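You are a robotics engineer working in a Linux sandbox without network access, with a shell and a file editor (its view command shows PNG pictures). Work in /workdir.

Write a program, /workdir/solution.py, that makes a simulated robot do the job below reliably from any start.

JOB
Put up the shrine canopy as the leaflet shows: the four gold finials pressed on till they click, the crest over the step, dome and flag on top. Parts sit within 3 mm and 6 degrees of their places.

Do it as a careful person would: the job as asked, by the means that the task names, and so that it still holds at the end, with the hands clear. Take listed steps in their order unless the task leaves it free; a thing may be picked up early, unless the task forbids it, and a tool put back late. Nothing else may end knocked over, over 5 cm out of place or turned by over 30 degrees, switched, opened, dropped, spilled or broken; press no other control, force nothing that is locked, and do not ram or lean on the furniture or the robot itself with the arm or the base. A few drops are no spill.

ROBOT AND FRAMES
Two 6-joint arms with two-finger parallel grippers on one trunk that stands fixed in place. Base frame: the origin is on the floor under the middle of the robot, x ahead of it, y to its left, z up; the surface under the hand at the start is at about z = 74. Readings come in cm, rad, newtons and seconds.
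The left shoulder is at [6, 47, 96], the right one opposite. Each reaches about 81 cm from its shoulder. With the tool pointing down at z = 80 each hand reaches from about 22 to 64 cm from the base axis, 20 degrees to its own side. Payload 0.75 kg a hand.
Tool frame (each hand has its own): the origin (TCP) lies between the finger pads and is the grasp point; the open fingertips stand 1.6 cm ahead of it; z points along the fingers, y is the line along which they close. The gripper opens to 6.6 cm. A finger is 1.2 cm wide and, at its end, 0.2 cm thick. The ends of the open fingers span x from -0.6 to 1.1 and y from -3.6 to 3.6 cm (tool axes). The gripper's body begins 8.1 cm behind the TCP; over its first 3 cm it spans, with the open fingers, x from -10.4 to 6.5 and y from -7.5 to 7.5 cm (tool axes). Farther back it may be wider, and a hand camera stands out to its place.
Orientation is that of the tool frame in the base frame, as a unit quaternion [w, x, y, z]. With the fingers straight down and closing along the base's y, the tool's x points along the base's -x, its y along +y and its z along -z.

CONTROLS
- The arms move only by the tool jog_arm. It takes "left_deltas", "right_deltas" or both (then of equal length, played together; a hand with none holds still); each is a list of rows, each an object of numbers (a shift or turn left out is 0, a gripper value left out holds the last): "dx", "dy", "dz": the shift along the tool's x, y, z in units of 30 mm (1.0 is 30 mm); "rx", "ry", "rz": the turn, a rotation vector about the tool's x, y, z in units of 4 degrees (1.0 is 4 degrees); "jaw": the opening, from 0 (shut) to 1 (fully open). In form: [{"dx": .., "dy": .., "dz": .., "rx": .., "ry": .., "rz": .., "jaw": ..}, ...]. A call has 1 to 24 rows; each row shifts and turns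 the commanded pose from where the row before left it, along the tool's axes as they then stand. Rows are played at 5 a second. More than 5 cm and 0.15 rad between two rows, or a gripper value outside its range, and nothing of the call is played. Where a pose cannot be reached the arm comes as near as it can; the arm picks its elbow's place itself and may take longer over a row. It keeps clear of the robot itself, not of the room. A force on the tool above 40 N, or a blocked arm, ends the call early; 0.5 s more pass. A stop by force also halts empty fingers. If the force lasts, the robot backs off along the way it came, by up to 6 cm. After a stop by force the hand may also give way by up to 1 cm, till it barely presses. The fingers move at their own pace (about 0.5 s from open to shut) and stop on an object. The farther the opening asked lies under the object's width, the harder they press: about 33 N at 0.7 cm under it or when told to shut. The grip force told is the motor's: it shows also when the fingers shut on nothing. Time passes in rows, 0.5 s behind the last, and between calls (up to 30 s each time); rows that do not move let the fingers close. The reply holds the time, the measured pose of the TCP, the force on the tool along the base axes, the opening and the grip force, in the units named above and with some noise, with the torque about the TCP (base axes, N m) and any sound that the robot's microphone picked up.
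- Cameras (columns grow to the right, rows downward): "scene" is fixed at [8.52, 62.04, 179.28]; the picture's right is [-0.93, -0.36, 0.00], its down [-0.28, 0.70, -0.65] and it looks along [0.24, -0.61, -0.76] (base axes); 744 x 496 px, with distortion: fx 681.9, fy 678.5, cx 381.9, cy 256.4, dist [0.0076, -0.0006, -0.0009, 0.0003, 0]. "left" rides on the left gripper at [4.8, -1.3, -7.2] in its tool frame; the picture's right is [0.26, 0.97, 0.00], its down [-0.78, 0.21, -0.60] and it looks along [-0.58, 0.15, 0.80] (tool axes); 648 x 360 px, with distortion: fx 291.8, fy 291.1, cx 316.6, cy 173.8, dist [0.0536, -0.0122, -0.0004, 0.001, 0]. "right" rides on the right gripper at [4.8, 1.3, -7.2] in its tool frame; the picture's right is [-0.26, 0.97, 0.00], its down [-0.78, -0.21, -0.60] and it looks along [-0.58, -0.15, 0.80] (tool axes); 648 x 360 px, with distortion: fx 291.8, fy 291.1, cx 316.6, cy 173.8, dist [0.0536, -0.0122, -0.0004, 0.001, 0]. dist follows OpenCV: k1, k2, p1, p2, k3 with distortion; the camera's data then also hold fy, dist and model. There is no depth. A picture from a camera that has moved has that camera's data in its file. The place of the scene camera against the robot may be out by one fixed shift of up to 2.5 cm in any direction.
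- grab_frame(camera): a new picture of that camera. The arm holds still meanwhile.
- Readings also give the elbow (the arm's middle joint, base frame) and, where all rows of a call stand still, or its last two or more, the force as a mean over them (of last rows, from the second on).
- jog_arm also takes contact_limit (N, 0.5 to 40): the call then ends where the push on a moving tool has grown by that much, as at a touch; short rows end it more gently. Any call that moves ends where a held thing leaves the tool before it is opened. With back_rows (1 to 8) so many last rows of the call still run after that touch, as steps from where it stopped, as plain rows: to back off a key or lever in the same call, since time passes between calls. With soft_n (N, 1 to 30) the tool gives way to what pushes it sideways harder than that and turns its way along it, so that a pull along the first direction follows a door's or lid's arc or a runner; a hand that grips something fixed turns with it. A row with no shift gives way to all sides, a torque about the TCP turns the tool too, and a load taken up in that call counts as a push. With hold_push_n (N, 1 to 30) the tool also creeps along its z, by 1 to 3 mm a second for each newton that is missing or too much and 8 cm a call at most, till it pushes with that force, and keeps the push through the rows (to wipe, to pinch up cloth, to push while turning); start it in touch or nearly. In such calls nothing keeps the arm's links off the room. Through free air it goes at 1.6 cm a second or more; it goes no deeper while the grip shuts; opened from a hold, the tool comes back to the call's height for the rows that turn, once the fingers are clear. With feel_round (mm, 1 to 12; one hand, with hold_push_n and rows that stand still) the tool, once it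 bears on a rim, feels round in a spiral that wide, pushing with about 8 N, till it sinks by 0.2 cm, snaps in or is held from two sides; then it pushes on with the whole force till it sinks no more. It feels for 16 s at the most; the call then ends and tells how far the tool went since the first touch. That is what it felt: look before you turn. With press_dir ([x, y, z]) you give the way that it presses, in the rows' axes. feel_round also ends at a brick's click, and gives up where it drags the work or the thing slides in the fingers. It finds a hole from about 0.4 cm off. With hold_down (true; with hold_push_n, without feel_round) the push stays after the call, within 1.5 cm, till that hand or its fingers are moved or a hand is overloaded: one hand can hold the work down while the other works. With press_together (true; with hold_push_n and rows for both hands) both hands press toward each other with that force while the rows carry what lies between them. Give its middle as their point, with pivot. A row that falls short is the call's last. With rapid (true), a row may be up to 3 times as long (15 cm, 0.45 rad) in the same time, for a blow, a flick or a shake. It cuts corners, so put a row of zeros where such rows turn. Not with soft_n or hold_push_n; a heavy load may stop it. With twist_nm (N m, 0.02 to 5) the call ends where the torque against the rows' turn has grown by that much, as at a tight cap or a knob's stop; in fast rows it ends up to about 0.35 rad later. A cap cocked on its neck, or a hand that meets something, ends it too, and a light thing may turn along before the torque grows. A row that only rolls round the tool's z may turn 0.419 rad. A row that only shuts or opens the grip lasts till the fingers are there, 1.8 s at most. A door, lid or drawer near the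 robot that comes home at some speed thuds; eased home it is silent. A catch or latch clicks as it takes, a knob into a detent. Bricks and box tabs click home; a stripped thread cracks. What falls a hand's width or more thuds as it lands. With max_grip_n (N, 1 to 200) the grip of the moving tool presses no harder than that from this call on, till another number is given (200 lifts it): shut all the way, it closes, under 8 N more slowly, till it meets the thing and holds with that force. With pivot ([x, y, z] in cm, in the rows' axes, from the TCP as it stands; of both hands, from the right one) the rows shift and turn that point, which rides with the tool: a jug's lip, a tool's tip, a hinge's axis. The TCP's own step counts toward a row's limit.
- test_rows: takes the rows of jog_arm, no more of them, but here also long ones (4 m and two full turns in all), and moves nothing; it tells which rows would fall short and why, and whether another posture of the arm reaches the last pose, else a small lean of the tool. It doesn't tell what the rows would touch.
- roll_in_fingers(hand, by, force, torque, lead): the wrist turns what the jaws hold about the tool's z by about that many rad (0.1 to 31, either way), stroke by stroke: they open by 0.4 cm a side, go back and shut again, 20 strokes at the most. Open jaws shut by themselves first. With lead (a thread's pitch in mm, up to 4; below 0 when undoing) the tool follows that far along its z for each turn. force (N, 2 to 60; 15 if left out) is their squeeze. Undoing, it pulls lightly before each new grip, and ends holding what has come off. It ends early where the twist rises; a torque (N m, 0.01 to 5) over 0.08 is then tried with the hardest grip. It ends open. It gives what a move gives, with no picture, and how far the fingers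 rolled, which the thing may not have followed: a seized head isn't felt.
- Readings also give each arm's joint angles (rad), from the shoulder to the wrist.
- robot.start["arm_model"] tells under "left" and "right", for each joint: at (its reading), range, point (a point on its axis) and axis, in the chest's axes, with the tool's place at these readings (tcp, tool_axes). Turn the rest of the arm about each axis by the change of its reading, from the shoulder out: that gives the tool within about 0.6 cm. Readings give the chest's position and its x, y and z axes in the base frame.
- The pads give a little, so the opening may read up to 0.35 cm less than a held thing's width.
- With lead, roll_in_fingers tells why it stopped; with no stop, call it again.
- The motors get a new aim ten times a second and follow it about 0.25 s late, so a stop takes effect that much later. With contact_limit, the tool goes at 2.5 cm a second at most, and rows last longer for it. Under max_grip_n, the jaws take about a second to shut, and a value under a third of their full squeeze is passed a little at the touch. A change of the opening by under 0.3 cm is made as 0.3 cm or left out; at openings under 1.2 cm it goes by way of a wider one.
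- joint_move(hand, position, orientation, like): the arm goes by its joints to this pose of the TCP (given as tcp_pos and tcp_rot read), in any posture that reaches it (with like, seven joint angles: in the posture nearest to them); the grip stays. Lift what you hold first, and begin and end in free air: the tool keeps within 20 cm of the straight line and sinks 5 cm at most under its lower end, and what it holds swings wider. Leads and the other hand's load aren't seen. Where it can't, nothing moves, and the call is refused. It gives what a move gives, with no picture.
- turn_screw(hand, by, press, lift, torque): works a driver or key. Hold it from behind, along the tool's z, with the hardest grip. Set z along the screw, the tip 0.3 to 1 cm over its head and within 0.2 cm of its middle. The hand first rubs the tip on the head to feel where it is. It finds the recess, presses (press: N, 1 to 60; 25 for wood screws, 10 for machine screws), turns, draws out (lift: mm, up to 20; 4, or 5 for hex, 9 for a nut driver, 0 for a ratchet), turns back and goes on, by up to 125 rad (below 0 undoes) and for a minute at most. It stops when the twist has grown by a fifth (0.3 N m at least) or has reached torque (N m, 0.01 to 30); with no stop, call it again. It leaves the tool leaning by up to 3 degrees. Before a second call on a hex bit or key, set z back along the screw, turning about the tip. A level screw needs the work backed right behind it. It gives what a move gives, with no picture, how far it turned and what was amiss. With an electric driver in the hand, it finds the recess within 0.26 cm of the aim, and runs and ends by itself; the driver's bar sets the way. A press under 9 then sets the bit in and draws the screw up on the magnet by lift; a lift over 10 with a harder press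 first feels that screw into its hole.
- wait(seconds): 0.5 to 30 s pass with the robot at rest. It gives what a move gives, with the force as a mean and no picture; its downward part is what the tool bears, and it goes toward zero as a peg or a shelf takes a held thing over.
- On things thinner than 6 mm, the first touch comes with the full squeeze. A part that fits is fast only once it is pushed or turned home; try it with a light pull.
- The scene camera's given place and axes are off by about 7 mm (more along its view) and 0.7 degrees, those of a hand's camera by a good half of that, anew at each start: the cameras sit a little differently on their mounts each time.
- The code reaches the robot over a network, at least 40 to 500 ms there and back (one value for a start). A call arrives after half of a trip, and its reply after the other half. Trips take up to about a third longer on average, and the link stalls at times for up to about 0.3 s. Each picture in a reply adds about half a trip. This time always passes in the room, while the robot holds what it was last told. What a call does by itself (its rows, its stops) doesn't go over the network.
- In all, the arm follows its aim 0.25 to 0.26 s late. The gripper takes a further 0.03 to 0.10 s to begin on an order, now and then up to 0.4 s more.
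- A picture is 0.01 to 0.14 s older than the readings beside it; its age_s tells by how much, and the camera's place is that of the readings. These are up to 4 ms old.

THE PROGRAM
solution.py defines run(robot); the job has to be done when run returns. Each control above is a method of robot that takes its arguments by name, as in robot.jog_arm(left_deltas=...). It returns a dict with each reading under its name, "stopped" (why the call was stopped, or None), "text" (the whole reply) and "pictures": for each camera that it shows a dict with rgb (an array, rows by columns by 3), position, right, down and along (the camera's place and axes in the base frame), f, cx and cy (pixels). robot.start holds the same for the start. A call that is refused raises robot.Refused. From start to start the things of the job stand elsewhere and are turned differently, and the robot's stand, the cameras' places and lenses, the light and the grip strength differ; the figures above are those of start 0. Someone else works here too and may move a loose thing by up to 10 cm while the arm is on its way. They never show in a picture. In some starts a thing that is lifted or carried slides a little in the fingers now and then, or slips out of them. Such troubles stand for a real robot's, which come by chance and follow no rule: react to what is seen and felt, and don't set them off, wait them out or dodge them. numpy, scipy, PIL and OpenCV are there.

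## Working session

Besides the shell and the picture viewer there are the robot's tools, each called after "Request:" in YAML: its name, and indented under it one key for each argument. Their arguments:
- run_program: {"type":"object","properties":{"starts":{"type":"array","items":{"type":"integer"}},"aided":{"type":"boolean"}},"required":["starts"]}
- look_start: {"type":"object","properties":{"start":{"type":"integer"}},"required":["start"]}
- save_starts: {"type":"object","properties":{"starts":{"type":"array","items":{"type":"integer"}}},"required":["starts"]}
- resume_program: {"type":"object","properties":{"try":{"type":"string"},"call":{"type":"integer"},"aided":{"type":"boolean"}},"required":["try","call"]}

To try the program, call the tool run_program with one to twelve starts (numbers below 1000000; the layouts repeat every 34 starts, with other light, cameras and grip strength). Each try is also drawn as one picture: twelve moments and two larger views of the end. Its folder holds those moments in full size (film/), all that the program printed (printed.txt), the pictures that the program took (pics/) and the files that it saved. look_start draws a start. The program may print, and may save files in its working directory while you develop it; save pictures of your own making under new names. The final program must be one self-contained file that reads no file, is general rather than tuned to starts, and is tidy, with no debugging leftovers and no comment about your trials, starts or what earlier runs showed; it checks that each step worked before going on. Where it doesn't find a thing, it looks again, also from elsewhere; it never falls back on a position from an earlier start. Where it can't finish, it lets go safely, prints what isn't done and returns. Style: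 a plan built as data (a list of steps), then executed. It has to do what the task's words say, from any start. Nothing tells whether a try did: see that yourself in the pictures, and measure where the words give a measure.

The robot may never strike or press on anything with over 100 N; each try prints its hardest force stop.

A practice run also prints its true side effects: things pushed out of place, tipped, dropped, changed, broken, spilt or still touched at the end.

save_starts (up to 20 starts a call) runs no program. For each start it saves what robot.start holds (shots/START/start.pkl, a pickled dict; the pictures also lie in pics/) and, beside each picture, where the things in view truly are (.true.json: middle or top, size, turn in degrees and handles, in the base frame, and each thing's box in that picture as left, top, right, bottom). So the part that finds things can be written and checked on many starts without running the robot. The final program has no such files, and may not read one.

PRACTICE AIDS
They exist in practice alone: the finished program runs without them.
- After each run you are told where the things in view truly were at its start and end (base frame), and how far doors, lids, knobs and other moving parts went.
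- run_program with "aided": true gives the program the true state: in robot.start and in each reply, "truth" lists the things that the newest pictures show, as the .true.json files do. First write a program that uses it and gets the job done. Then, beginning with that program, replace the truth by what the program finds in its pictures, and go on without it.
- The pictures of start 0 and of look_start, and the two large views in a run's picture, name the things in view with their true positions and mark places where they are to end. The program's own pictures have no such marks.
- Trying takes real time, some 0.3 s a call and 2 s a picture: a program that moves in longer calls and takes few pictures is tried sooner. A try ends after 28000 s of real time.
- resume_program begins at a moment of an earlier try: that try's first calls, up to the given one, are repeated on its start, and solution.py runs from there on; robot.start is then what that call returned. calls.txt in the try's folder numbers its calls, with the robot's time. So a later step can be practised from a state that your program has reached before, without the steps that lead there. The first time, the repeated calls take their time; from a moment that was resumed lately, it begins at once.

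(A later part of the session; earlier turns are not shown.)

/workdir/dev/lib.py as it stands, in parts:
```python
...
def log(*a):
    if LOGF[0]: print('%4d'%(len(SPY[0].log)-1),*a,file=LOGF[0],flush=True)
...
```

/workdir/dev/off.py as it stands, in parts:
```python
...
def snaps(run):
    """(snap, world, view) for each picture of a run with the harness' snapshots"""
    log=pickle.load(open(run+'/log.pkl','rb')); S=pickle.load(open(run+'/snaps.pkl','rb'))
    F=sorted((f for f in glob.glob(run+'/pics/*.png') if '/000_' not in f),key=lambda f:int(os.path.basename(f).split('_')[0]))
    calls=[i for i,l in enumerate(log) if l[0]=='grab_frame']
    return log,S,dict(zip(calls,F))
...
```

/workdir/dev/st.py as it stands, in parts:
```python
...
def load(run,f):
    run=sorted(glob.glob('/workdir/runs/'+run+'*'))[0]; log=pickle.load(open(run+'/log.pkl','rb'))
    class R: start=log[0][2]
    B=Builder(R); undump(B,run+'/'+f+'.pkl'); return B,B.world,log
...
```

```bash
cd /workdir && cat dev/ed.py; cat src/45_finding.py src/65_scout.py; head -40 runs/040_start120/log.txt | cut -c1-420
```

```text
def sub(path,a,b):
    path='/workdir/src/'+[f for f in __import__('os').listdir('/workdir/src') if f.startswith(path)][0]
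    s=open(path).read(); assert s.count(a)==1,(path,a,s.count(a)); open(path,'w').write(s.replace(a,b))
def between(path,a,z,b):
    """replace from the start of text a up to (not including) text z"""
    path='/workdir/src/'+[f for f in __import__('os').listdir('/workdir/src') if f.startswith(path)][0]
    s=open(path).read(); assert s.count(a)==1,(path,a,s.count(a)); i=s.index(a); j=s.index(z,i+1) if z else len(s); open(path,'w').write(s[:i]+b+s[j:])
# ---------------------------------------------------------------- finding things

# The colour by which a thing is first spotted, and the tilts (degrees) at which it can rest.
KEY_COLOUR = {"parts tray": WOOD, "roof tray": WOOD, "plinth": RED, "roof": RED, "screen": BLUE, "railing": WHITE,
              "crest": YELLOW, "pillar": GREEN, "finial": YELLOW, "dome": YELLOW, "flag": ORANGE}
TILTS = {"screen": (90, -90, 0), "railing": (90, 0), "crest": (90, -90, 0), "pillar": (90, 0), "finial": (90, 0),
         "dome": (0, 123), "flag": (96, -96, 0)}


def plate_play(depth):
    """A plate may lean in its slot, hang in it by one corner, or stand beside it."""
    half = shift(0, 0, depth / 2)
    return np.concatenate([inv(half) @ turn(0, np.arange(-12, 13, 3) * DEG) @ half,
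                           half @ turn(1, np.array([-12, -6, 6, 12]) * DEG),
                           shift(0, np.linspace(-0.8, 0.8, 5), depth)]), spread(0.08, 0.1, 1.5, 1.5)


# Other poses that a thing can have in its place and that look much alike, and how exact each such guess is.
PLAY = {"flag": (turn(2, np.arange(24, 340, 12) * DEG), spread(0.05, 0.05, 3, 5)),
        "plinth": (turn(2, np.array([180 * DEG])), spread(0.3, 0.02, 0.05, 2)),
        "screen": plate_play(1.4), "railing": plate_play(1.4), "crest": plate_play(1.0)}
IN_GRIP = np.array([shift(x, 0, z) @ turn(1, swing * DEG)
                    for x, z, swing in product((-1.2, 0, 1.2), (-1.2, 0, 1.2), range(-30, 31, 15))])


def resting_poses(name):
    """Ways to rest on a surface, with the key colour over the origin; and the height of that colour."""
    shape = SHAPES[name]
    for tilt in TILTS.get(name, (0,)):
        pose = turn(0, tilt * DEG)
        middle = apply(pose, shape.balls[shape.colours == KEY_COLOUR[name], :3])
        middle = middle[middle[:, 2] > middle[:, 2].mean() - 0.5].mean(0)
        lowest = apply(pose, shape.corners)[:, 2].min()
        step = 360 if name in TURNED and tilt == 0 else 20
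        yield turn(2, np.arange(0, 360, step) * DEG) @ shift(-middle[0], -middle[1], -lowest) @ pose, middle[2] - lowest


def seeds(world, view, thing, height):
    """Places on the table or a board with much of the thing's key colour that nothing else explains."""
    key, camera = KEY_COLOUR[thing.name], world.camera(view.hand)
    fit = np.maximum(view.colours[..., key], view.colours[..., YELLOW] * (key == ORANGE))
    cells = np.argwhere(fit > 0.5)
    cells = cells[RNG.permutation(len(cells))[:6000]]
    rays = view.lens.rays(2.0 * cells[:, ::-1] + 0.5)
    things = [t for t in world.things if not t.lost]
    depth, colour, owner = Scene(world.in_camera(view.hand, things)).cast(rays)
    rays = rays @ camera[:3, :3].T
    on_board = np.isin(owner, [k for k, t in enumerate(things) if t.name in BOARDS + ("roof",)])
    unexplained = view.colours[cells[:, 0], cells[:, 1], colour] < 0.5
    unexplained |= (colour == WOOD) & (fit[tuple(cells.T)] > 0.9) & (key != WOOD)
    free = (owner < 0) | on_board & unexplained
    floor = np.where(on_board, camera[2, 3] + np.where(on_board, depth, 0) * rays[:, 2], TABLE)
    depth = (floor + height - camera[2, 3]) / np.minimum(rays[:, 2], -1e-3)
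    points = np.c_[camera[:2, 3] + depth[:, None] * rays[:, :2], floor]
    low, high = (15, 80) if world.blind() else world.trays_x() + np.array([-25, 25])
    on_table = (points[:, 0] > low) & (points[:, 0] < high) & (np.abs(points[:, 1]) < 90)
    points = points[free & on_table & (depth < 75)][:700]
    apart = norm(points[:, None] - points, axis=2) / (0.8 * thing.shape.radius)
    left = np.ones(len(points), bool)
    for _ in range(4):
        if left.sum() < 5:
            return
        near = left & (apart[(np.exp(-apart ** 2) @ left * left).argmax()] < 1)
        left &= ~near
        yield np.r_[points[near, :2].mean(0), np.median(points[near, 2])]


def worth_of(matched, expected):
    return matched - 1.2 * (expected - matched)


def clearly_better(matched, expected):
    return max(15, worth_of(matched, expected) + 0.4 * expected + 5)


def try_poses(world, view, thing, poses, sigma, to_beat):
    """Fit a thing from each of some poses, and keep the best fit that beats a worth; returns what that matched."""
    before, best, family = world.snapshot(), (None, {}), world.family(thing)
    for pose in poses:
        world.put(thing, pose, thing.parent, sigma)
        seen = world.fit(view, world.snapshot(), [t for t in world.things if t not in family])
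        worth = worth_of(*world.tally(seen, thing))
        if worth > to_beat:
            best, to_beat = (world.snapshot(), seen), worth
        world.restore(before)
    world.restore(best[0] or before)
    return best[1]


def follow_in_grip(world, view, part, matched, expected):
    """Seek a held part that a picture doesn't bear out in other poses between the fingers; returns what matched."""
    if part.edge_on(view.hand) or expected < 25 or matched > (0.55 if part.name == "flag" else 0.34) * expected:
        return {}
    poses = np.concatenate([IN_GRIP @ part.pose] + [part.pose @ PLAY["flag"][0]] * (part.name == "flag"))
    return try_poses(world, view, part, poses, part.slide, clearly_better(matched, expected))


def locate(world, view, thing, to_beat=12):
    """Try to find a lost thing, with all that stands on it, in a picture that is already fitted."""
    back = inv(world.camera(view.hand))
    members = [(t.shape, inv(thing.pose) @ world.pose(t)) for t in world.family(thing)]
    others = world.in_camera(view.hand, world.things)
    board, guesses = thing.name in BOARDS, []
    sigma = spread(0.25 * thing.shape.radius, 0.02 if board else 0.4, 0.05 if board else 5, 8)
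    for poses, height in resting_poses(thing.name):
        if thing.name == "roof":  # Its front and back look much alike, and it is not apt to have turned round.
            poses = poses[poses[:, :3, 0] @ thing.last_seen[:3, 0] > 0]
        for seed in seeds(world, view, thing, height):
            here = []
            for pose in shift(seed) @ poses:
                placed = [(shape, back @ pose @ own) for shape, own in members]
                edges = visible_edges(view.lens, placed + others, len(placed))
                if len(edges.owners) >= 20:
                    pixels, normals, moves = edges.drawn(view.lens, placed)
                    about = adjoint(inv(pose) @ shift(seed + (0, 0, height))) * sigma
                    moves = moves @ np.array([adjoint(inv(own)) @ about for _, own in members])[edges.owners]
                    some = slice(None, None, 1 + len(pixels) // 120)
                    draw, score = view.search(pixels[some], normals[some], edges.sides[some], moves[some], 120)
                    here.append((score * len(pixels) ** 0.5, pose @ from_twist(about @ draw)))
            guesses += sorted(here, key=lambda guess: -guess[0])[:4 if board else 2]
    poses = [pose for _, pose in sorted(guesses, key=lambda guess: -guess[0])[:4 if board else 20]]
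    poses += [thing.last_seen] * (thing.last_seen is not None)
    return try_poses(world, view, thing, poses, sigma + spread(1.0 * board, 0, 0, 0), max(to_beat, 50 * board))


# ---------------------------------------------------------------- looking round

class Scout(Rig):
    """Brings the cameras to where they are needed, and finds what is lost."""

    def __init__(self, robot):
        super().__init__(robot)
        self.visited, self.surveyed = {hand: [self.posture(hand)] for hand in HANDS}, False

    def viewpoints(self, hand, target, distances, steepness=-1.0, work=()):
        """Postures that show a point from different sides, and how awkward each is.

        They leave room for the other arm to bring its tool to the poses in work.
        """
        mount = self.world.mount(hand)
        turns = np.array([turn(2, way * DEG) @ turn(1, -tilt * DEG) @ DOWN @ turn(2, roll * DEG) for way, tilt, roll
                          in product(range(0, 360, 20), range(0, 106, 15), (-90, -45, 0, 45, 90, 160, 200))])
        foci = apply(mount, [(0, -0.15 * distance, distance) for distance in distances])
        tools = np.concatenate([shift(target) @ turns @ shift(-focus) for focus in foci])
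        sight = (tools @ mount)[:, :3, 3] - target
        joints, cost = solve(hand, tools)
        cost += 0.15 * np.abs(joints - self.posture(hand)).sum(1) + 5 * (joints[:, 2] < STRETCHED + 0.1)
        cost += np.where(unit(sight)[:, 2] > steepness, 0, np.inf)
        order = np.argsort(cost)[:min(400, np.isfinite(cost).sum())]
        if len(order):
            other = [shape for joints in solve(OTHER[hand], np.reshape(work, (-1, 4, 4)))[0]
                     for shape in arm_shapes(links(OTHER[hand], joints), FULL_GAP)]
            order = order[self.room(hand, other).at(joints[order]) > 2.4]
        cells = np.c_[heading(sight) // 0.7, unit(sight)[:, 2] // 0.3, norm(sight, axis=1) // 7][order]
        best = order[np.sort(np.unique(cells, axis=0, return_index=True)[1])]
        return joints[best], cost[best]

    def go_to_best(self, hand, postures, costs):
        for k in np.argsort(costs)[:3]:
            with suppress(NoWay):
                if norm(postures[k] - self.posture(hand)) > 0.01:
                    self.travel(hand, postures[k])
                return

    def watch(self, hand, thing, other, point=(0, 0, 0), stay=0.0, work=()):
        """Bring a camera to where it tells most about a point of a thing against another frame."""
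        world = self.world
        target = apply(world.pose(thing), [(np.array(point) + thing.shape.middle) / 2])[0]
        postures, costs = self.viewpoints(hand, target, (16, 23, 32, 45), work=work)
        postures, costs = np.vstack([self.posture(hand), postures[:24]]), np.r_[0, costs[:24] + 1]
        costs += np.where(norm(postures - postures[0], axis=1) < 0.3, stay, 0)
        kept = world.snapshot()
        world.loosen(thing, spread(0.2, 0.2, 2, 2))
        weights = (1, 1, 0.5, 3, 3, 0 if thing.name in TURNED else 4)
        doubts = [norm(world.foresee(hand, joints, thing, other, point) * weights) for joints in postures]
        world.restore(kept)
        self.go_to_best(hand, postures, np.log(doubts) + 0.06 * costs)

    def scan(self, hand, target, distance):
        """Look down on a point from a posture unlike the former ones, and seek there what is lost."""
        world = self.world
        self.park(OTHER[hand])
        postures, costs = self.viewpoints(hand, np.asarray(target), (distance, 1.25 * distance), 0.6)
        novelty = norm(postures[:, None] - self.visited[hand], axis=2).min(1)
        self.go_to_best(hand, postures, 0.5 * costs - np.minimum(novelty, 1.2))
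        self.visited[hand].append(self.posture(hand))
        self.look(hand)
        for thing in world.things:
            if thing.parent is None and thing.lost and (thing.name in BOARDS or not world.blind()):
                locate(world, self.view, thing)

    def nearest_hand(self, point):
        free = [hand for hand in HANDS if not self.held(hand)]
        return min(free, key=lambda hand: norm(SHOULDER[hand][:2] - point[:2]))

    def relocate(self, thing):
        """Take another pose for a thing if that suits the last picture clearly better; tell whether one did."""
        world, seen = self.world, {}
        before, tally = world.snapshot(), world.tally(self.sights[-1], thing)
        if thing.parent is None and thing.name not in BOARDS:
            world.lose(thing)
            seen = locate(world, self.view, thing, max(20, 1.2 * worth_of(*tally) + 12))
            if not seen:
                world.restore(before)
        elif thing.name in PLAY and thing.parent not in HANDS:
            poses, sigma = PLAY[thing.name]
            seen = try_poses(world, self.view, thing, thing.pose @ poses, sigma, clearly_better(*tally))
        self.sights[-1].update(seen)
        return bool(seen)

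    def confirm(self, thing):
        """Look at a thing from other sides; tell whether it is where the model has it."""
        hand, votes = self.nearest_hand(self.world.pose(thing)[:, 3]), []
        self.park(OTHER[hand])
        while len(votes) < 4 and votes.count(True) < 2 and votes.count(False) < 2:
            self.watch(hand, thing, hand, stay=np.inf)
            self.look(hand)
            votes = [None] * (len(votes) + 1) if self.relocate(thing) else votes + [self.shows(thing)]
        votes[-1] = self.shows(thing)
        return votes.count(True) >= max(1, votes.count(False))

    def find(self, thing):
        """Make sure of a thing; if need be search the table for it, first where it was last."""
        world, misses = self.world, 0
        last = thing.last_seen if thing.lost else world.pose(thing)
        while thing.lost or not self.confirm(thing):
            if not thing.lost:
                world.lose(thing)
            thing.last_seen = last
            middle = 46 if world.blind() else world.trays_x()
            targets = [(middle + x, y, TABLE) for x in (-12, 10) for y in (-20, -45, 5, -65, 30)]
            if last is not None:
                targets = [last[:3, 3]] * 3 + sorted(targets, key=lambda target: norm(target - last[:3, 3]))
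            if misses >= 2 * len(targets):
                raise Trouble(f"the {thing.name} is nowhere to be seen")
            target, misses = targets[misses % len(targets)], misses + 1
            self.scan(self.nearest_hand(target), target, 30)

    def survey(self):
        """Find all things; the views from many postures also tell the errors of the arms."""
        world = self.world
        if self.surveyed:
            return
        for hand in HANDS:
            self.park(hand)
        for hand, y in (("left", 25), ("left", 0), ("right", -20), ("right", -45)):
            self.scan(hand, (46, y, TABLE), 42)
        for name in BOARDS:
            if world.named(name).lost:
                self.find(world.named(name))
        self.backdrop = shift(world.trays_x() + 17, 0, TABLE)
        for hand, tray in zip(HANDS[::-1], BOARDS[1::-1]):
            for name in (tray, "plinth") * 3:
                self.scan(hand, world.named(name).pose[:3, 3] - np.r_[RNG.uniform((0, -5), (12, 5)), 0], 28)
                self.relocate(world.named(name))
                if self.shows(world.named(name)) is False:
                    self.find(world.named(name))
        for name in ("flag", "dome"):
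            self.find(world.named(name))
            self.backdrop[0, 3] = max(self.backdrop[0, 3], world.named(name).pose[0, 3] + 8)
        roof = world.named("roof")  # It helps to tell how its tray is turned, but lies loose on it.
        world.put(roof, world.pose(roof), None, ON_TABLE)
        self.surveyed = True


   0 == find the parts t 0.0 cpu 1
  72    confirm flag True 86/95 [ 53.77 -10.23  74.85] rel None
  85    confirm dome True 31/60 [ 48.66 -27.11  79.19] rel None
  85 == get the flag out of the way t 146.4 cpu 54
  85 [('parts tray', array([42.11, 31.74, 74.04]), -87), ('roof tray', array([ 45.03, -26.93,  74.05]), -87), ('plinth', array([43.97,  3.36, 74.  ]), -87), ('dome', array([ 48.66, -27.11,  79.19]), 113), ('flag', array([ 53.75, -10.24,  74.86]), 81)]
  85 == get the dome out of the way t 146.4 cpu 96
  85 == draw the plinth within reach t 146.4 cpu 98
  85    draw plinth
  94 !! TROUBLE the plinth is not where it was | draw_plinth new draw lay_hold reach_for _ins insist
 102    confirm plinth True 110/141 [43.3   1.85 73.99] rel None
 102    draw plinth
 113 !! TROUBLE the plinth has moved | draw_plinth new draw lay_hold reach_for
 113    draw plinth
 123       close 5.0 True [ 0.06  0.05 -0.11] [-11.7, 11.4, -0.7]
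 124       close 2.0 True [0.01 0.01 0.08] [2.4, -3.3, 4.9]
 126       close 0 True [0.02 0.04 0.01] [1.6, -1.7, 4.7]
 128 !! TROUBLE the plinth is not where it was | draw_plinth new draw lay_hold grip
 137    confirm plinth True 91/115 [43.33  2.07 73.92] rel None
 137 flag right 232 120.0 [-0.26  0.96  0.08]
 145       close 5.0 True [-0.12 -0.01  0.06] [-10.1, -10.0, 2.5]
 146       close 2.0 True [ 0.08 -0.1  -0.  ] [-11.9, -9.8, 5.0]
 150       close 0 True [-0.16  0.31  0.06] [-3.5, 0.1, 7.3]
 154    set_down right
 168    confirm flag True 87/99 [ 30.47 -47.5   74.86] rel None
 168    draw plinth
 177       close 5.0 True [-0.03 -0.04  0.07] [-10.4, 9.7, 1.6]
 178       close 2.0 True [ 0.02  0.04 -0.11] [2.9, -2.2, 4.1]
 180       close 0 True [-0.06  0.09 -0.06] [2.1, -3.3, 4.2]
 182 !! TROUBLE the plinth is not where it was | draw_plinth new draw lay_hold grip
 191    confirm plinth True 102/120 [43.25  1.92 73.94] rel None
 191    draw plinth
 202 !! TROUBLE the plinth has moved | draw_plinth new draw lay_hold reach_for
 202    draw plinth
 212       close 5.0 True [ 0.05 -0.02 -0.05] [-12.7, 10.9, -0.3]
 213       close 2.0 True [-0.02 -0.07 -0.06] [3.1, -1.9, 3.6]
 215       close 0 True [-0.01 -0.04 -0.04] [2.4, -2.4, 3.8]
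 217 !! TROUBLE the plinth is not where it was | draw_plinth new draw lay_hold grip
 226    confirm plinth True 112/139 [44.02  3.26 73.91] rel None
 226    draw plinth
 236       close 5.0 True [-0.16 -0.04 -0.16] [-10.7, -14.4, 1.9]
```

```bash
cd /workdir && cat src/40_world.py; head -24 runs/039_start120/log.txt | cut -c1-420
```

```text
# ---------------------------------------------------------------- the model of the table

def spread(xy, z, lean, yaw):
    """Standard deviations of a pose; the two angles are in degrees."""
    return np.array([xy, xy, z, lean * DEG, lean * DEG, yaw * DEG])


JOINT_SPREAD = np.array([1.0, 1.0, 1.2, 2.0, 2.5, 2.5]) * DEG
MOUNT_SPREAD = spread(0.35, 0.35, 0.35, 0.35)
WOBBLE_SPREAD = spread(0.07, 0.07, 0.12, 0.12)
MODEL_SPREAD = spread(0.012, 0.015, 0.1, 0.1)
SEATED = spread(0.04, 0.03, 0.5, 0.6)
ON_TABLE = spread(0.3, 0.03, 0.1, 1.5)
PUSHED = spread(1.5, 0.01, 0.01, 6)
SLID = np.array([0.5, 0.05, 0.6, 2 * DEG, 9 * DEG, 2 * DEG])
SLID_FLAT = SLID * (1, 0.3, 1, 0.15, 1, 0.15)
NOWHERE = shift(0, 0, -1000)


@dataclass(eq=False)
class Thing:
    """A body in the model. Its pose is relative to its parent: a thing, a hand or None.

    A part that is known to sit in its place in the shrine has that place as its seat.
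    A finial that has snapped home is fast.
    """
    name: str
    pose: np.ndarray
    parent: object
    index: int
    seat: np.ndarray = None
    last_seen: np.ndarray = None
    fast: bool = False

    @property
    def shape(self):
        return SHAPES[self.name]

    @property
    def state(self):
        return slice(self.index, self.index + 6)

    @property
    def root(self):
        return self.parent.root if isinstance(self.parent, Thing) else self

    @property
    def lost(self):
        return self.root.pose[2, 3] < -500

    @property
    def slide(self):
        """How far it may have moved unnoticed: on the table, or in the fingers, which keep a plate flat."""
        return PUSHED if self.parent is None else SLID_FLAT if self.name in PLATES else SLID

    def edge_on(self, hand):
        """Whether it is a plate in this hand, whose camera then cannot tell if it slides."""
        return self.name in PLATES and self.parent == hand


class World:
    """Kalman filter over the arms' errors and the poses of all things.

    An arm's errors are its joint offsets, its camera's mount, and a small wobble of the
    tool that holds only near the posture in which it was measured.
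    """

    def __init__(self, start):
        self.joints, self.gap = {}, {}
        self.read(start)
        self.lens = {h: Lens(start["pictures"][h], forward(h, self.joints[h])) for h in HANDS}
        self.errors = {h: np.zeros((3, 6)) for h in HANDS}
        self.measured_at = dict(self.joints)
        self.cov = np.diag(np.tile(np.r_[JOINT_SPREAD, MOUNT_SPREAD, WOBBLE_SPREAD], 2) ** 2)
        self.things = []
        for name, parts in KIT.items():
            holder = self.add(name, NOWHERE, None)
            for part, x, y in parts:
                self.add(part, shift(x, y, TRAY_TOP), holder)

    def read(self, reply):
        """Take over a reply's readings; the tool's pose is read finer than the joints."""
        for hand in HANDS:
            joints = np.delete(reply[f"{hand}_joint angles"], 2)
            tool = shift(reply[f"{hand}_tcp_pos"])
            tool[:3, :3] = Rotation.from_quat(np.roll(reply[f"{hand}_tcp_rot"], -1)).as_matrix()
            self.joints[hand] = self.refine(hand, joints, tool)
            self.gap[hand] = reply[f"{hand}_finger_gap"]

    @staticmethod
    def refine(hand, joints, tool):
        weight = 1 / spread(0.012, 0.012, 0.04, 0.04)
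        matrix = np.vstack([jacobian(hand, joints) * weight[:, None], np.eye(6) / 0.0006])
        miss = to_twist(inv(forward(hand, joints)) @ tool) * weight
        return joints + np.linalg.lstsq(matrix, np.r_[miss, np.zeros(6)], rcond=None)[0]

    # -- poses

    def wobble_kept(self, hand):
        return np.exp(-norm(self.joints[hand] - self.measured_at[hand]) / 0.5)

    def tool(self, hand):
        offsets, _, wobble = self.errors[hand]
        return forward(hand, self.joints[hand] + offsets) @ from_twist(wobble * self.wobble_kept(hand))

    def mount(self, hand):
        return self.lens[hand].mount @ from_twist(self.errors[hand][1])

    def camera(self, hand):
        return self.tool(hand) @ self.mount(hand)

    def pose(self, frame):
        if isinstance(frame, Thing):
            return self.pose(frame.parent) @ frame.pose
        return np.eye(4) if frame is None else self.tool(frame)

    def motion(self, frame):
        """Twist of a thing or tool, in the base frame, for each number of the state."""
        if isinstance(frame, Thing):
            matrix = self.motion(frame.parent)
            matrix[:, frame.state] = adjoint(self.pose(frame))
            return matrix
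        matrix = np.zeros((6, len(self.cov)))
        if frame is not None:
            at, outer = 18 * HANDS.index(frame), adjoint(self.tool(frame))
            matrix[:, at:at + 6] = outer @ jacobian(frame, self.joints[frame] + self.errors[frame][0])
            matrix[:, at + 12:at + 18] = outer
        return matrix

    def doubt(self, thing, other, point=(0, 0, 0)):
        """Standard deviations, in the thing's axes, of one of its points against another frame."""
        matrix = adjoint(inv(self.pose(thing) @ shift(point))) @ (self.motion(thing) - self.motion(other))
        return np.sqrt(np.diag(matrix @ self.cov @ matrix.T))

    def named(self, name):
        return next(thing for thing in self.things if thing.name == name)

    def trays_x(self):
        return np.mean([self.named(name).pose[0, 3] for name in BOARDS[:2]])

    def blind(self):
        return any(self.named(name).lost for name in BOARDS)

    def family(self, frame):
        """A thing, or what a hand holds, with all that stands on it."""
        members = [frame] if isinstance(frame, Thing) else []
        return members + [m for thing in self.things if thing.parent == frame for m in self.family(thing)]

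    def robot_shapes(self, hand):
        return arm_shapes(links(hand, self.joints[hand] + self.errors[hand][0]) + [self.tool(hand)], self.gap[hand])

    def placed(self, things):
        return [(thing.shape, self.pose(thing)) for thing in things if not thing.lost]

    def ghosts(self):
        """What is lost, where it was last; it may be there still."""
        return [(thing.shape, thing.root.last_seen @ inv(thing.root.pose) @ self.pose(thing))
                for thing in self.things if thing.lost and thing.root.last_seen is not None]

    # -- changes

    def add(self, name, pose, parent):
        thing = Thing(name, pose, parent, len(self.cov))
        self.cov = np.pad(self.cov, (0, 6))
        self.things.append(thing)
        self.put(thing, pose, parent, SEATED)
        return thing

    def lose(self, thing):
        """Mark a thing as lost; one that has left a hand is taken to have fallen to the table."""
        thing.last_seen = self.pose(thing)
        if thing.parent in HANDS:
            thing.last_seen[2, 3] = TABLE
        self.put(thing, NOWHERE, None, SEATED)

    def put(self, thing, pose, parent, sigma):
        """Give the thing a new pose, and forget the old one."""
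        thing.pose, thing.parent, thing.seat = pose, parent, None
        self.cov[thing.state] = self.cov[:, thing.state] = 0
        self.loosen(thing, sigma)

    def loosen(self, thing, sigma):
        """The thing may have moved by so much in its parent's axes; in a hand, about the TCP. The flag also rolls."""
        matrix = adjoint(inv(thing.pose) @ shift(thing.pose[:3, 3] * (thing.parent not in HANDS)))
        self.cov[thing.state, thing.state] += matrix @ np.diag(sigma ** 2) @ matrix.T
        if thing.name == "flag" and thing.parent in HANDS:
            self.cov[thing.index + 5, thing.index + 5] += sigma[4] ** 2

    def settle_wobble(self):
        for k, hand in enumerate(HANDS):
            kept, part = self.wobble_kept(hand), slice(18 * k + 12, 18 * k + 18)
            self.errors[hand][2] *= kept
            self.cov[part] *= kept
            self.cov[:, part] *= kept
            self.cov[part, part] += np.diag((1.01 - kept ** 2) * WOBBLE_SPREAD ** 2)
            self.measured_at[hand] = self.joints[hand]

    def snapshot(self):
        return {h: e.copy() for h, e in self.errors.items()}, {t: t.pose for t in self.things}, self.cov.copy()

    def restore(self, snapshot, change=None):
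        errors, poses, cov = snapshot
        self.cov = cov.copy()
        change = np.zeros(len(cov)) if change is None else change
        for k, hand in enumerate(HANDS):
            self.errors[hand] = errors[hand] + change[18 * k:18 * k + 18].reshape(3, 6)
        for thing, pose in poses.items():
            thing.pose = pose @ from_twist(change[thing.state])

    # -- measuring

    def in_camera(self, hand, things):
        """The things, and after them the robot, as shapes in the camera's frame."""
        back = inv(self.camera(hand))
        placed = self.placed(things) + self.robot_shapes(hand)[:2] + self.robot_shapes(OTHER[hand])
        return [(shape, back @ pose) for shape, pose in placed]

    def in_sight(self, hand):
        """The things that a camera may see, and how each moves against it with the state."""
        camera, at = self.camera(hand), 18 * HANDS.index(hand)
        middles = [apply(inv(camera) @ self.pose(t), [t.shape.middle])[0] for t in self.things]
        things = [t for t, m in zip(self.things, middles)
                  if not t.lost and (m[2] * np.array([1.2, 0.7]) + 1.6 * t.shape.radius > np.abs(m[:2])).all()]
        eye = self.motion(hand)
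        eye[:, at + 6:at + 12] = adjoint(camera)
        return things, [adjoint(inv(self.pose(t))) @ (self.motion(t) - eye) for t in things]

    def update(self, view):
        """Fit the model to a fresh picture. What has moved on the table or in a hand is sought nearby."""
        self.settle_wobble()
        prior = self.snapshot()
        seen = self.fit_most(view)
        for thing in self.things:
            matched, expected = self.tally(seen, thing)
            if thing.root is thing and not thing.edge_on(view.hand) and expected >= 12 and matched < 0.65 * expected:
                fitted = self.snapshot()
                self.restore(prior)
                self.loosen(thing, thing.slide)
                loose, again = self.snapshot(), self.fit_most(view)
                better, of = self.tally(again, thing)
                if better > max(matched + 0.2 * expected, 0.6 * of, 14):
                    prior, seen = loose, again
                else:
                    self.restore(fitted)
        return seen

    def tally(self, seen, thing):
        return np.sum([seen.get(member, (0, 0)) for member in self.family(thing)], 0)

    def fit_most(self, view):
        """Fit, leaving out what doesn't match; returns (edge points matched, expected) for each thing."""
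        prior, left_out = self.snapshot(), {}
        for _ in range(3):
            self.restore(prior)
            seen = self.fit(view, prior, left_out)
            wrong = {t: n for t, n in seen.items() if n[1] >= 8 and n[0] < 0.3 * n[1]}
            if not wrong:
                break
            left_out.update(wrong)
        return {**seen, **left_out}

    def align(self, view, things, maps, left_out):
        """A first change of the state, by colours alone, where edges may be far from their places."""
        placed = self.in_camera(view.hand, things)
        edges = visible_edges(view.lens, placed, len(things))
        pixels, normals, moves = edges.drawn(view.lens, placed)
        values, vectors = np.linalg.eigh(self.cov)
        root = vectors * np.sqrt(np.abs(values))
        moves = moves @ (np.array(maps) @ root)[edges.owners]
        counted = np.array([thing not in left_out for thing in things])[edges.owners]
        unsure = np.nonzero(counted & (norm(moves, axis=(1, 2)) > 3))[0]
        if len(unsure) < 10:
            return np.zeros(len(root))
        some = unsure[::1 + len(unsure) // 250]
        return root @ view.search(pixels[some], normals[some], edges.sides[some], moves[some], 700)[0]

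    def fit(self, view, prior, left_out):
        """Iterated Kalman update from the edges in a picture."""
        lens, cov = view.lens, prior[2]
        things, maps = self.in_sight(view.hand)
        if not things:
            return {}
        change, seen, drawn, limit = self.align(view, things, maps, left_out), {}, None, 9.0
        self.restore(prior, change)
        while True:
            placed = self.in_camera(view.hand, things)
            where = lens.project(apply(np.array([pose for _, pose in placed]), [(0, 0, 0), (0, 0, 5), (4, 0, 0)]))
            if drawn is None or np.abs(where - drawn)[:len(things)].max() > 2.5:
                edges, drawn = visible_edges(lens, placed, len(things)), where
            if not len(edges.owners):
                return seen
            pixels, normals, moves = edges.drawn(lens, placed)
            rows = np.einsum("ni,nij->nj", normals, moves)
            doubts = np.array([m @ cov @ m.T for m in maps])[edges.owners]
            reach = np.minimum(2 + 2.5 * np.sqrt(np.abs(np.einsum("ni,nij,nj->n", rows, doubts, rows))), limit)
            offsets = view.find_edges(pixels, normals, edges.sides, reach)
            found, offsets = np.isfinite(offsets), np.nan_to_num(offsets)
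            groups = [(k, np.nonzero(edges.owners == k)[0]) for k, t in enumerate(things) if t not in left_out]
            misses, before = offsets.copy(), change
            for scale in (2.0, 4.0, 5.0):
                weights = found / (np.maximum(0.5, reach / scale) ** 2 + misses ** 2)
                info, pull = np.zeros_like(cov), np.zeros(len(cov))
                for k, mine in groups:
                    own = rows[mine].T * weights[mine] @ rows[mine]
                    soften = maps[k].T @ inv(np.eye(6) + own * MODEL_SPREAD ** 2)
                    info += soften @ own @ maps[k]
                    pull += soften @ (rows[mine].T @ (weights * offsets)[mine] + own @ maps[k] @ before)
                after = np.linalg.solve(np.eye(len(cov)) + cov @ info, cov)
                change = after @ pull
                steps = np.array([m @ (change - before) for m in maps])
                misses = offsets - (rows * steps[edges.owners]).sum(1)
            self.restore(prior, change)
            self.cov = (after + after.T) / 2
            seen = {things[k]: (int((found & (np.abs(misses) < 1.2))[mine].sum()), len(mine)) for k, mine in groups}
            if limit <= 2.5:
                return seen
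            limit = max(2.5, 0.62 * reach.max())

    def foresee(self, hand, joints, thing, other, point):
        """The doubt that would be left after a picture from another posture."""
        kept, now, measured_at = self.snapshot(), self.joints[hand], dict(self.measured_at)
        self.joints[hand] = joints - self.errors[hand][0]
        self.settle_wobble()
        things, maps = self.in_sight(hand)
        if thing in things:
            placed, info = self.in_camera(hand, things), np.zeros_like(self.cov)
            edges = visible_edges(self.lens[hand], placed, len(things))
            rows = np.einsum("ni,nij->nj", *edges.drawn(self.lens[hand], placed)[1:])
            for k, matrix in enumerate(maps):
                own = rows[edges.owners == k].T @ rows[edges.owners == k]
                info += matrix.T @ inv(np.eye(6) + own * MODEL_SPREAD ** 2) @ own @ matrix
            self.cov = np.linalg.solve(np.eye(len(info)) + self.cov @ info, self.cov)
        doubt = self.doubt(thing, other, point)
        self.joints[hand], self.measured_at = now, measured_at
        self.restore(kept)
        return doubt


   0 == find the parts t 0.0 cpu 1
  50    confirm parts tray True 208/445 [42.11 26.82 74.02] rel None
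  65    confirm parts tray True 488/672 [42.98 25.12 74.  ] rel None
  84    confirm flag True 87/94 [ 53.22 -10.25  74.99] rel None
  91    confirm dome False 0/64 [ 48.66 -27.35  79.48] rel None
 145    relocated dome [96 96] [ 33.41 -11.82  75.36] 0.9705300296580729
 151    confirm dome True 95/95 [ 33.43 -11.78  75.36] rel None
 151 == get the flag out of the way t 262.8 cpu 98
 151 [('parts tray', array([42.86, 32.54, 74.03]), -87), ('roof tray', array([ 44.91, -27.05,  74.06]), -87), ('plinth', array([43.8 ,  3.06, 74.05]), -87), ('dome', array([ 33.43, -11.78,  75.36]), -4), ('flag', array([ 53.56, -10.35,  74.89]), 81)]
 151 == get the dome out of the way t 262.8 cpu 143
 151 dome right 20 0.0 [0. 0. 6.]
 155       close 5.0 True [-0.04  0.01 -0.11] [9.7, 11.4, -2.7]
 156       close 2.0 True [0.04 0.01 0.16] [2.3, 3.5, 3.7]
 159       close 0 True [-0.03 -0.01 -0.09] [1.8, 2.9, 4.9]
 174    tip [0.24 0.02 2.86] rot [ 0.42 -6.06 -1.19] [4.3, 6.4, -3.2] 53/67 71/96 14/28 92/96 [([35.2, -19.8, 81.9], 1)]
 177    tip [-0.47 -0.28  1.21] rot [-1.48  6.08 -0.34] [-10.3, -7.2, -0.3] 62/69 48/58 5/27 72/76 [([35.1, -19.9, 80.2], 7)]
 183    tip [0.17 0.19 0.08] rot [-1.74  5.87 -1.24] [-5.4, -3.3, 13.2] 56/72 58/62 9/24 38/39 [([35.8, -19.6, 79.1], 6)]
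 187    tip [0.03 0.02 1.06] rot [ 0.01  0.12 -0.21] [9.7, 8.1, -4.2] 68/73 69/77 15/31 73/79 [([35.3, -19.7, 80.1], 0)]
 191    tip [-0.02  0.   -0.16] rot [-0.29 -0.21 -0.34] [1.9, 2.0, 11.8] 67/72 52/59 14/30 60/61 [([35.3, -19.7, 78.9], 0)]
 196    tip [-0.01  0.03  1.7 ] rot [-0.22 -0.21 -0.62] [0.0, 0.8, -7.7] 64/73 66/78 15/30 61/64 [([35.3, -19.7, 80.8], 0)]
 199    tip [0.07 0.07 1.27] rot [ 0.17 -0.45 -0.16] [1.9, 2.3, 4.6] 63/71 75/83 18/31 50/55 [([35.3, -19.7, 80.3], 1)]
 204    tip [ 0.06  0.1  -0.16] rot [ 0.28 -0.71 -0.47] [1.9, 2.0, 11.1] 71/75 64/71 15/31 43/45 [([35.3, -19.7, 78.9], 0)]
 208    tip [ 0.07 -0.09  1.21] rot [-0.21 -0.19 -0.33] [-5.9, -3.8, 2.3] 65/70 69/78 21/38 52/58 [([35.3, -20.0, 80.2], 0)]
 213    tip [ 0.07  0.15 -0.16] rot [ 0.28 -0.48 -0.23] [1.9, 1.9, 11.2] 68/75 60/64 20/36 42/45 [([35.3, -19.8, 78.9], 0)]
```

```bash
cd /workdir && cat tmp/z2.py | head -40; python3 - <<'E'
import pickle,numpy as np
np.set_printoptions(precision=2,suppress=True,linewidth=200)
for run in ('040_start120','039_start120'):
    L=pickle.load(open(f'runs/{run}/log.pkl','rb')); S=pickle.load(open(f'runs/{run}/snaps.pkl','rb'))
    print([(t['name'],t['centre'],t['yaw']) for t in L[0][2]['truth'] if any(k in t['name'] for k in('plinth','board','dome','flag','roof'))])
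    for s in S[:30]:
        print(s['call'],s['hand'],np.degrees(s['errors'][s['hand']][0]),s['errors'][s['hand']][1][:3],' '.join('%s:%d/%d'%(n[:5],*m) for n,p,m in s['things'] if m[1]>25), [p[:2,3] for n,p,m in s['things'] if n=='plinth'][0])
    break
E
```

```text
"""z2.py run:name[:ix]:call ... zoomed overlays"""
import sys; sys.path.insert(0,'/workdir/dev')
from off import *
ims=[]; C={}
for a in sys.argv[1:]:
    r,name,*ix,k=a.split(':'); run=sorted(glob.glob('/workdir/runs/'+r+'*'),key=len)[0]; k=int(k)
    if run not in C: C[run]=snaps(run)
    log,S,F=C[run]; s=min(S,key=lambda s:abs(s['call']-k)); W,v=restore_snap(log,s,F)
    cand=[(t,u[2]) for t,u in zip(W.things,s['things']) if t.name==name]
    t,sn=cand[int(ix[0])] if ix else max(cand,key=lambda c:c[1][1]-c[1][0])
    P=apply(inv(W.camera(v.hand))@W.pose(t),t.shape.corners); px=np.clip(v.lens.project(P),0,v.lens.size); c=(px.min(0)+px.max(0))/2; r_=max(25,(px.max(0)-px.min(0)).max()/2+10)
    sc=200/r_; M=np.array([[sc,0,200-sc*c[0]],[0,sc,200-sc*c[1]]])
    im=cv2.warpAffine(np.clip(v.image,0,255).astype(np.uint8),M,(400,400),flags=cv2.INTER_CUBIC)
    things=[t]+[u for u in W.things if u is not t and not u.lost]
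    placed=W.in_camera(v.hand,things); e=visible_edges(v.lens,placed,1); p,n,m=e.drawn(v.lens,placed)
    off=v.find_edges(p,n,e.sides,np.full(len(p),2.5)) if len(p) else []
    for q,o in zip(p,off): cv2.circle(im,tuple(int(x) for x in M@np.r_[q,1]),2,(0,255,0) if abs(o)<1.2 else (255,0,255),-1)
    cv2.putText(im,'%s %d %s %s'%(r[4:],s['call'],v.hand,sn),(4,14),0,0.5,(0,255,255),1); ims.append(im)
while len(ims)%4: ims.append(0*ims[0])
cv2.imwrite('/workdir/tmp/m1.png',np.vstack([np.hstack(ims[i:i+4]) for i in range(0,len(ims),4)])[...,::-1])
[('canopy plinth', [43.3, 2.9, 75.4], -87.0), ('canopy roof', [50.1, -27.0, 77.7], -87.0), ('dome', [33.7, -11.9, 77.1], -87.0), ('saffron flag', [56.1, -9.7, 74.4], 81.0)]
8 left [0. 0. 0. 0. 0. 0.] [0. 0. 0.]  [0. 0.]
11 left [ 0.28 -0.08  0.45 -0.38  1.87 -2.1 ] [-0.27 -0.21  0.25] scree:25/39 raili:62/110 pilla:28/28 pilla:96/115 pilla:55/69 finia:39/39 plint:281/310 [43.11  2.84]
16 right [-0.67 -1.34 -1.69  0.21  2.64  0.48] [-0.15  0.14 -0.42] plint:34/92 [44.2   3.87]
19 right [ 1.37 -0.3  -1.14 -0.8   1.97  3.2 ] [-0.04 -0.29 -0.91] roof :45/50 roof:110/139 crest:30/31 [42.15  2.02]
22 right [ 1.92  0.25 -1.19 -1.11  1.69  3.57] [ 0.02  0.2  -1.04] roof :46/56 roof:160/166 crest:54/57 [42.2   1.93]
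25 right [ 1.79  0.52 -1.38 -1.34  1.72  3.24] [-0.01  0.18 -1.14] parts:60/61 pilla:35/35 plint:250/274 [43.17  3.91]
29 right [ 1.83  0.66 -1.35 -1.46  1.65  3.17] [-0.    0.21 -1.29] roof :91/97 roof:124/133 crest:42/45 dome:11/35 [43.16  3.8 ]
32 right [ 1.78  0.59 -1.26 -1.4   1.68  3.18] [ 0.07  0.24 -1.29] parts:31/35 finia:34/42 finia:32/35 roof:67/75 plint:147/207 dome:9/39 [43.12  3.76]
35 right [ 1.75  0.61 -1.26 -1.42  1.65  3.12] [ 0.09  0.27 -1.29] roof :50/75 roof:130/143 crest:21/27 plint:21/27 dome:7/52 flag:35/44 [43.16  3.75]
38 right [ 1.72  0.58 -1.25 -1.41  1.65  3.08] [ 0.11  0.3  -1.27] finia:44/51 roof :23/37 plint:234/275 [43.14  3.74]
44 left [ 0.3   2.28 -0.19 -0.21  0.06 -2.6 ] [-0.86 -0.06 -1.23] parts:55/64 scree:57/69 raili:32/32 pilla:72/94 pilla:84/99 pilla:81/100 pilla:52/58 finia:24/30 finia:28/28 [43.71  3.38]
48 left [-0.02  2.28 -1.26  0.11  0.97 -2.72] [-0.66 -0.24 -0.85] roof :57/71 roof:45/60 plint:192/217 [43.78  3.5 ]
51 left [ 0.03  2.26 -1.26  0.01  0.95 -2.6 ] [-0.62 -0.17 -0.78] parts:62/68 scree:83/87 raili:39/41 raili:36/36 pilla:48/52 pilla:76/84 pilla:54/71 pilla:31/53 [43.78  3.47]
54 left [ 0.2   2.22 -1.37 -0.09  1.26 -2.47] [-0.49 -0.15 -0.68] pilla:54/58 roof :39/42 roof:42/42 plint:237/249 [43.75  2.27]
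58 left [ 0.21  2.22 -1.4  -0.1   1.38 -2.43] [-0.5  -0.15 -0.67] parts:51/52 scree:47/56 raili:51/73 raili:56/62 pilla:78/88 pilla:39/64 finia:26/33 finia:27/32 finia:22/29 finia:21/27 [43.72  2.29]
62 left [ 0.16  2.32 -1.69 -0.08  1.62 -2.56] [-0.49 -0.13 -0.56] parts:32/36 roof :31/38 plint:249/270 [43.69  2.26]
69 right [ 0.92  0.7  -1.51 -1.33  1.76  3.05] [ 0.08  0.3  -1.25] plint:111/119 flag:82/91 [44.    3.37]
72 right [ 0.9   0.68 -1.48 -1.34  1.75  3.04] [ 0.08  0.31 -1.25] flag:86/95 [43.99  3.37]
76 right [ 0.91  0.67 -1.47 -1.34  1.76  3.07] [ 0.09  0.3  -1.25] roof:109/109 dome:26/75 [43.98  3.37]
79 right [ 0.91  0.66 -1.46 -1.34  1.76  3.09] [ 0.09  0.3  -1.25] roof:135/136 dome:31/63 [43.97  3.36]
82 right [ 0.91  0.66 -1.46 -1.35  1.76  3.08] [ 0.09  0.3  -1.25] roof:109/112 dome:24/66 [43.97  3.36]
85 right [ 0.91  0.65 -1.45 -1.35  1.76  3.09] [ 0.09  0.3  -1.25] roof:139/140 dome:31/60 [43.97  3.36]
94 left [ 0.2   2.25 -1.68 -0.11  1.73 -2.53] [-0.5  -0.08 -0.53] raili:27/29 pilla:59/62 pilla:31/36 plint:3/74 [43.93  3.39]
99 left [ 0.19  2.21 -1.64 -0.09  1.72 -2.53] [-0.49 -0.08 -0.53] plint:108/122 flag:1/34 [43.83  2.18]
102 left [ 0.19  2.16 -1.58 -0.11  1.69 -2.53] [-0.5  -0.07 -0.52] plint:110/141 flag:75/88 [43.3   1.85]
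113 right [ 0.98  0.71 -1.52 -1.34  1.8   3.11] [ 0.1   0.3  -1.27] roof:51/54 plint:58/65 [43.65  3.31]
122 left [ 0.17  2.1  -1.58 -0.14  1.7  -2.56] [-0.55 -0.02 -0.45] raili:11/58 finia:0/32 plint:104/118 [44.03  3.14]
125 left [ 0.16  2.1  -1.56 -0.13  1.68 -2.56] [-0.55 -0.03 -0.47] raili:11/28 plint:69/84 [44.07  3.14]
134 left [ 0.07  2.02 -1.48 -0.1   1.63 -2.61] [-0.51 -0.02 -0.47] roof:40/43 plint:122/162 flag:85/95 [44.04  3.34]
137 left [ 0.07  2.01 -1.47 -0.1   1.62 -2.61] [-0.5  -0.02 -0.46] plint:91/115 flag:3/34 [43.33  2.07]
```

```bash
cd /workdir && python3 - <<'E'
import pickle,numpy as np,glob
np.set_printoptions(precision=1,suppress=True,linewidth=200,sign=' ')
for run in sorted(glob.glob('runs/039*')+glob.glob('runs/040*')):
    S=pickle.load(open(f'{run}/snaps.pkl','rb'))
    e=S[-1]['errors']; e0=S[17]['errors']
    print(run[5:],*['%s %s | %s'%(np.degrees(e[h][0]),e[h][1][:3],e0[h][1][:3]) for h in e])
E
sed -n '24,70p' runs/039_start120/log.txt | grep -v ' tip \| close ' | cut -c1-200
```

```text
039_start120 [-0.3  0.4 -0.5 -0.4  2.2 -2.1] [-0.4 -0.1  0.4] | [-1.  -0.4 -0.2] [ 0.9  0.7 -1.2 -1.5  1.6  3.1] [ 0.1  0.4 -1.3] | [ 0.   0.3 -1.3]
039_start121 [-0.7  0.1 -0.6  2.   0.3 -2.4] [ 0.5 -0.1 -0.3] | [ 0.6 -0.1 -0.4] [ 0.8 -0.1 -0.1 -2.6 -0.6 -1.4] [ 0.   0.1  0.1] | [ 0.   0.1  0.1]
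039_start122 [-0.3  0.   0.1  0.3 -0.2 -2.6] [ 0.2 -0.  -0.8] | [ 0.2 -0.1 -0.8] [-0.5  0.  -0.1  1.   0.2  7.4] [-0.1 -0.2 -0.7] | [-0.2 -0.2 -0.6]
039_start123 [-0.5  0.  -0.2  1.9 -1.7  1.9] [ 0.5  0.2  0.8] | [ 0.5  0.1  0.6] [ 0.4  0.1  0.  -2.  -1.3 -3.9] [ 0.3  0.2  0.5] | [ 0.3  0.3  0.5]
039_start124 [-1.5 -0.2  0.3  3.9  0.5 -1.5] [ 0.3  0.  -0.3] | [ 0.3  0.  -0.3] [-0.  -0.3  0.4 -0.1 -0.  -5.1] [ 0.1 -0.   0.2] | [ 0.1  0.   0.1]
039_start125 [ 0.2 -0.1  0.3  0.6 -1.5  1.9] [ 0.  -0.1 -0.8] | [ 0.  -0.1 -0.8] [-2.1 -0.   0.1  4.7  1.2  0.6] [-0.  -0.3 -0.1] | [-0.  -0.3 -0.2]
039_start126 [-0.4 -0.1 -0.5  1.9 -0.3  2.4] [-0.2 -0.5  0.4] | [-0.1 -0.5  0.3] [-0.5 -0.2 -0.1  0.2  0.9 -0.2] [-0.1  0.4  0.5] | [-0.1  0.4  0.4]
039_start127 [-0.5 -0.2 -0.   1.8  1.2 -0.1] [ 0.7  0.3 -0.4] | [ 0.7  0.3 -0.3] [ 0.3  0.3 -0.4 -1.4  1.6 -0.5] [-0.2  0.2  0.4] | [-0.2  0.3  0.3]
039_start128 [-0.5 -0.  -0.3  2.7  0.1  2. ] [-0.2 -0.2 -0.5] | [-0.2 -0.2 -0.5] [ 0.4  0.7 -0.5 -3.1  2.1  1.5] [ 0.  -0.7 -0.5] | [ 0.1 -0.7 -0.5]
039_start129 [-0.3  0.  -0.2  0.5  0.3 -0.7] [ 0.4 -0.2 -0.2] | [ 0.4 -0.2 -0.2] [ 0.5  0.  -0.1 -1.8 -0.3 -0.3] [ 0.4  0.   0.2] | [ 0.3  0.   0.1]
039_start130 [ 1.8  0.6 -0.7 -4.3  0.6  3.3] [ 0.1 -0.1 -0.7] | [ 0.1 -0.2 -0.8] [-0.7  0.4 -0.4  0.3  3.1 -2.5] [ 0.3 -0.3  0.1] | [ 0.3 -0.3  0.1]
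039_start131 [ 1.2  0.4 -0.5 -4.5  2.3  2.1] [-0.1  0.5 -0.6] | [-0.2  0.5 -0.6] [-0.5  0.1 -0.5  2.   1.9  1.8] [ 0.1  0.3  1. ] | [ 0.1  0.3  0.9]
040_start120 [ 0.1  1.9 -1.6 -0.1  1.8 -2.5] [-0.5 -0.1 -0.4] | [-0.5 -0.1 -0.5] [ 1.   0.6 -1.4 -1.4  1.7  3.2] [ 0.1  0.3 -1.3] | [ 0.1  0.3 -1.3]
040_start132 [ 2.3  0.5 -0.6 -5.4 -3.7  3.8] [-0.4 -0.1  0.4] | [-0.4 -0.1  0.3] [-1.1  0.1  0.1  0.9 -0.8  5.5] [ 0.1  0.2  0.6] | [ 0.1  0.2  0.5]
040_start133 [ 0.2 -0.2  0.3  0.9 -1.3  4.5] [ 0.1  0.2  0.2] | [ 0.2  0.2  0.1] [-1.4 -0.2  0.2  2.4  1.8 -0.3] [-0.2  0.3  0.1] | [-0.2  0.3  0.1]
040_start134 [-0.7 -0.4  0.1  4.3 -0.3  2.5] [-0.5  0.1  0.8] | [-0.5  0.1  0.7] [-1.7 -0.2  0.2  2.4  3.1  1.3] [-0.2 -0.2 -0.3] | [-0.2 -0.2 -0.3]
040_start135 [-0.4 -0.2  0.3  1.4  0.2  3.1] [ 0.   0.3  0.1] | [ 0.   0.4 -0. ] [-0.7 -0.  -0.1  1.3  1.4  1.7] [-0.6  0.5  0.2] | [-0.5  0.5  0.2]
040_start136 [ 0.5 -0.4  0.  -1.7  2.6  2.5] [ 0.2  0.1  0.5] | [ 0.2  0.2  0.6] [ 1.2  0.1 -0.3 -2.9  2.2 -2.3] [ 0.  -0.4 -0.5] | [ 0.  -0.3 -0.5]
040_start137 [-0.5  0.1  0.1  0.9  1.1 -2.3] [ 0.1 -0.1  0.2] | [ 0.1 -0.1  0.2] [-1.   0.1 -0.2  2.7  1.3 -2.1] [-0.2  0.1 -0.4] | [-0.2  0.1 -0.5]
040_start138 [ 1.6  0.4 -0.3 -3.4 -1.4  0.5] [ 0.   0.3  0.4] | [-0.   0.3  0.3] [ 0.1  0.4  0.1 -2.1  0.7 -0.8] [ 0.  -0.  -0.7] | [ 0.   0.  -0.8]
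040_start139 [-1.1 -0.1  0.   2.7 -0.5 -1.2] [-0.   0.2 -0.2] | [ 0.   0.1 -0.3] [-0.7 -0.3  0.4  1.7 -1.3  1.5] [ 0.  -0.2 -0.3] | [ 0.  -0.2 -0.4]
040_start140 [ 1.5  0.6 -1.  -3.  -2.2 -2. ] [ 0.  -0.2 -0.9] | [ 0.  -0.2 -0.9] [-0.3  0.2 -0.3 -0.7 -0.1  0.4] [ 0.3  0.   0.2] | [ 0.3  0.1  0.2]
040_start141 [-1.   0.3 -0.1  1.3  0.9 -1.3] [-0.1 -0.   0.1] | [-0.1 -0.   0.1] [-0.8  0.1  0.   3.1 -1.2 -1.4] [ 0.2  0.1  0.7] | [ 0.2  0.   0.6]
040_start142 [-1.4 -0.1  0.3  3.7 -0.5 -1. ] [ 0.  -0.3 -1.1] | [ 0.  -0.3 -1.1] [-0.9 -0.6  0.3  2.5 -0.5 -0. ] [ 0.  -0.2 -0.4] | [ 0.1 -0.2 -0.6]
 266 !! TROUBLE the dome does not go in | clear_way bring new seat run
 268    set_down right
 286    confirm dome True 93/93 [ 48.6  -46.81  75.43] rel None
 286 == draw the plinth within reach t 453.7 cpu 167
 286    draw plinth
 305 !! TROUBLE the plinth is not where it was | draw_plinth new draw grip
 315    confirm plinth True 107/130 [44.08  2.93 73.97] rel None
 315    draw plinth
 328 !! TROUBLE the plinth is not where it was | draw_plinth new draw grip
 337    confirm plinth True 116/131 [44.06  2.92 73.94] rel None
 337    draw plinth
 349 !! TROUBLE the plinth is not where it was | draw_plinth new draw grip
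 358    confirm plinth True 113/135 [44.04  2.92 73.93] rel None
 358    draw plinth
 372 !! TROUBLE the plinth is not where it was | draw_plinth new draw grip
 381    confirm plinth True 115/133 [44.02  2.92 73.93] rel None
 381    draw plinth
 394 !! TROUBLE the plinth is not where it was | draw_plinth new draw grip
 403    confirm plinth True 124/135 [44.01  2.92 73.93] rel None
 403    draw plinth
```

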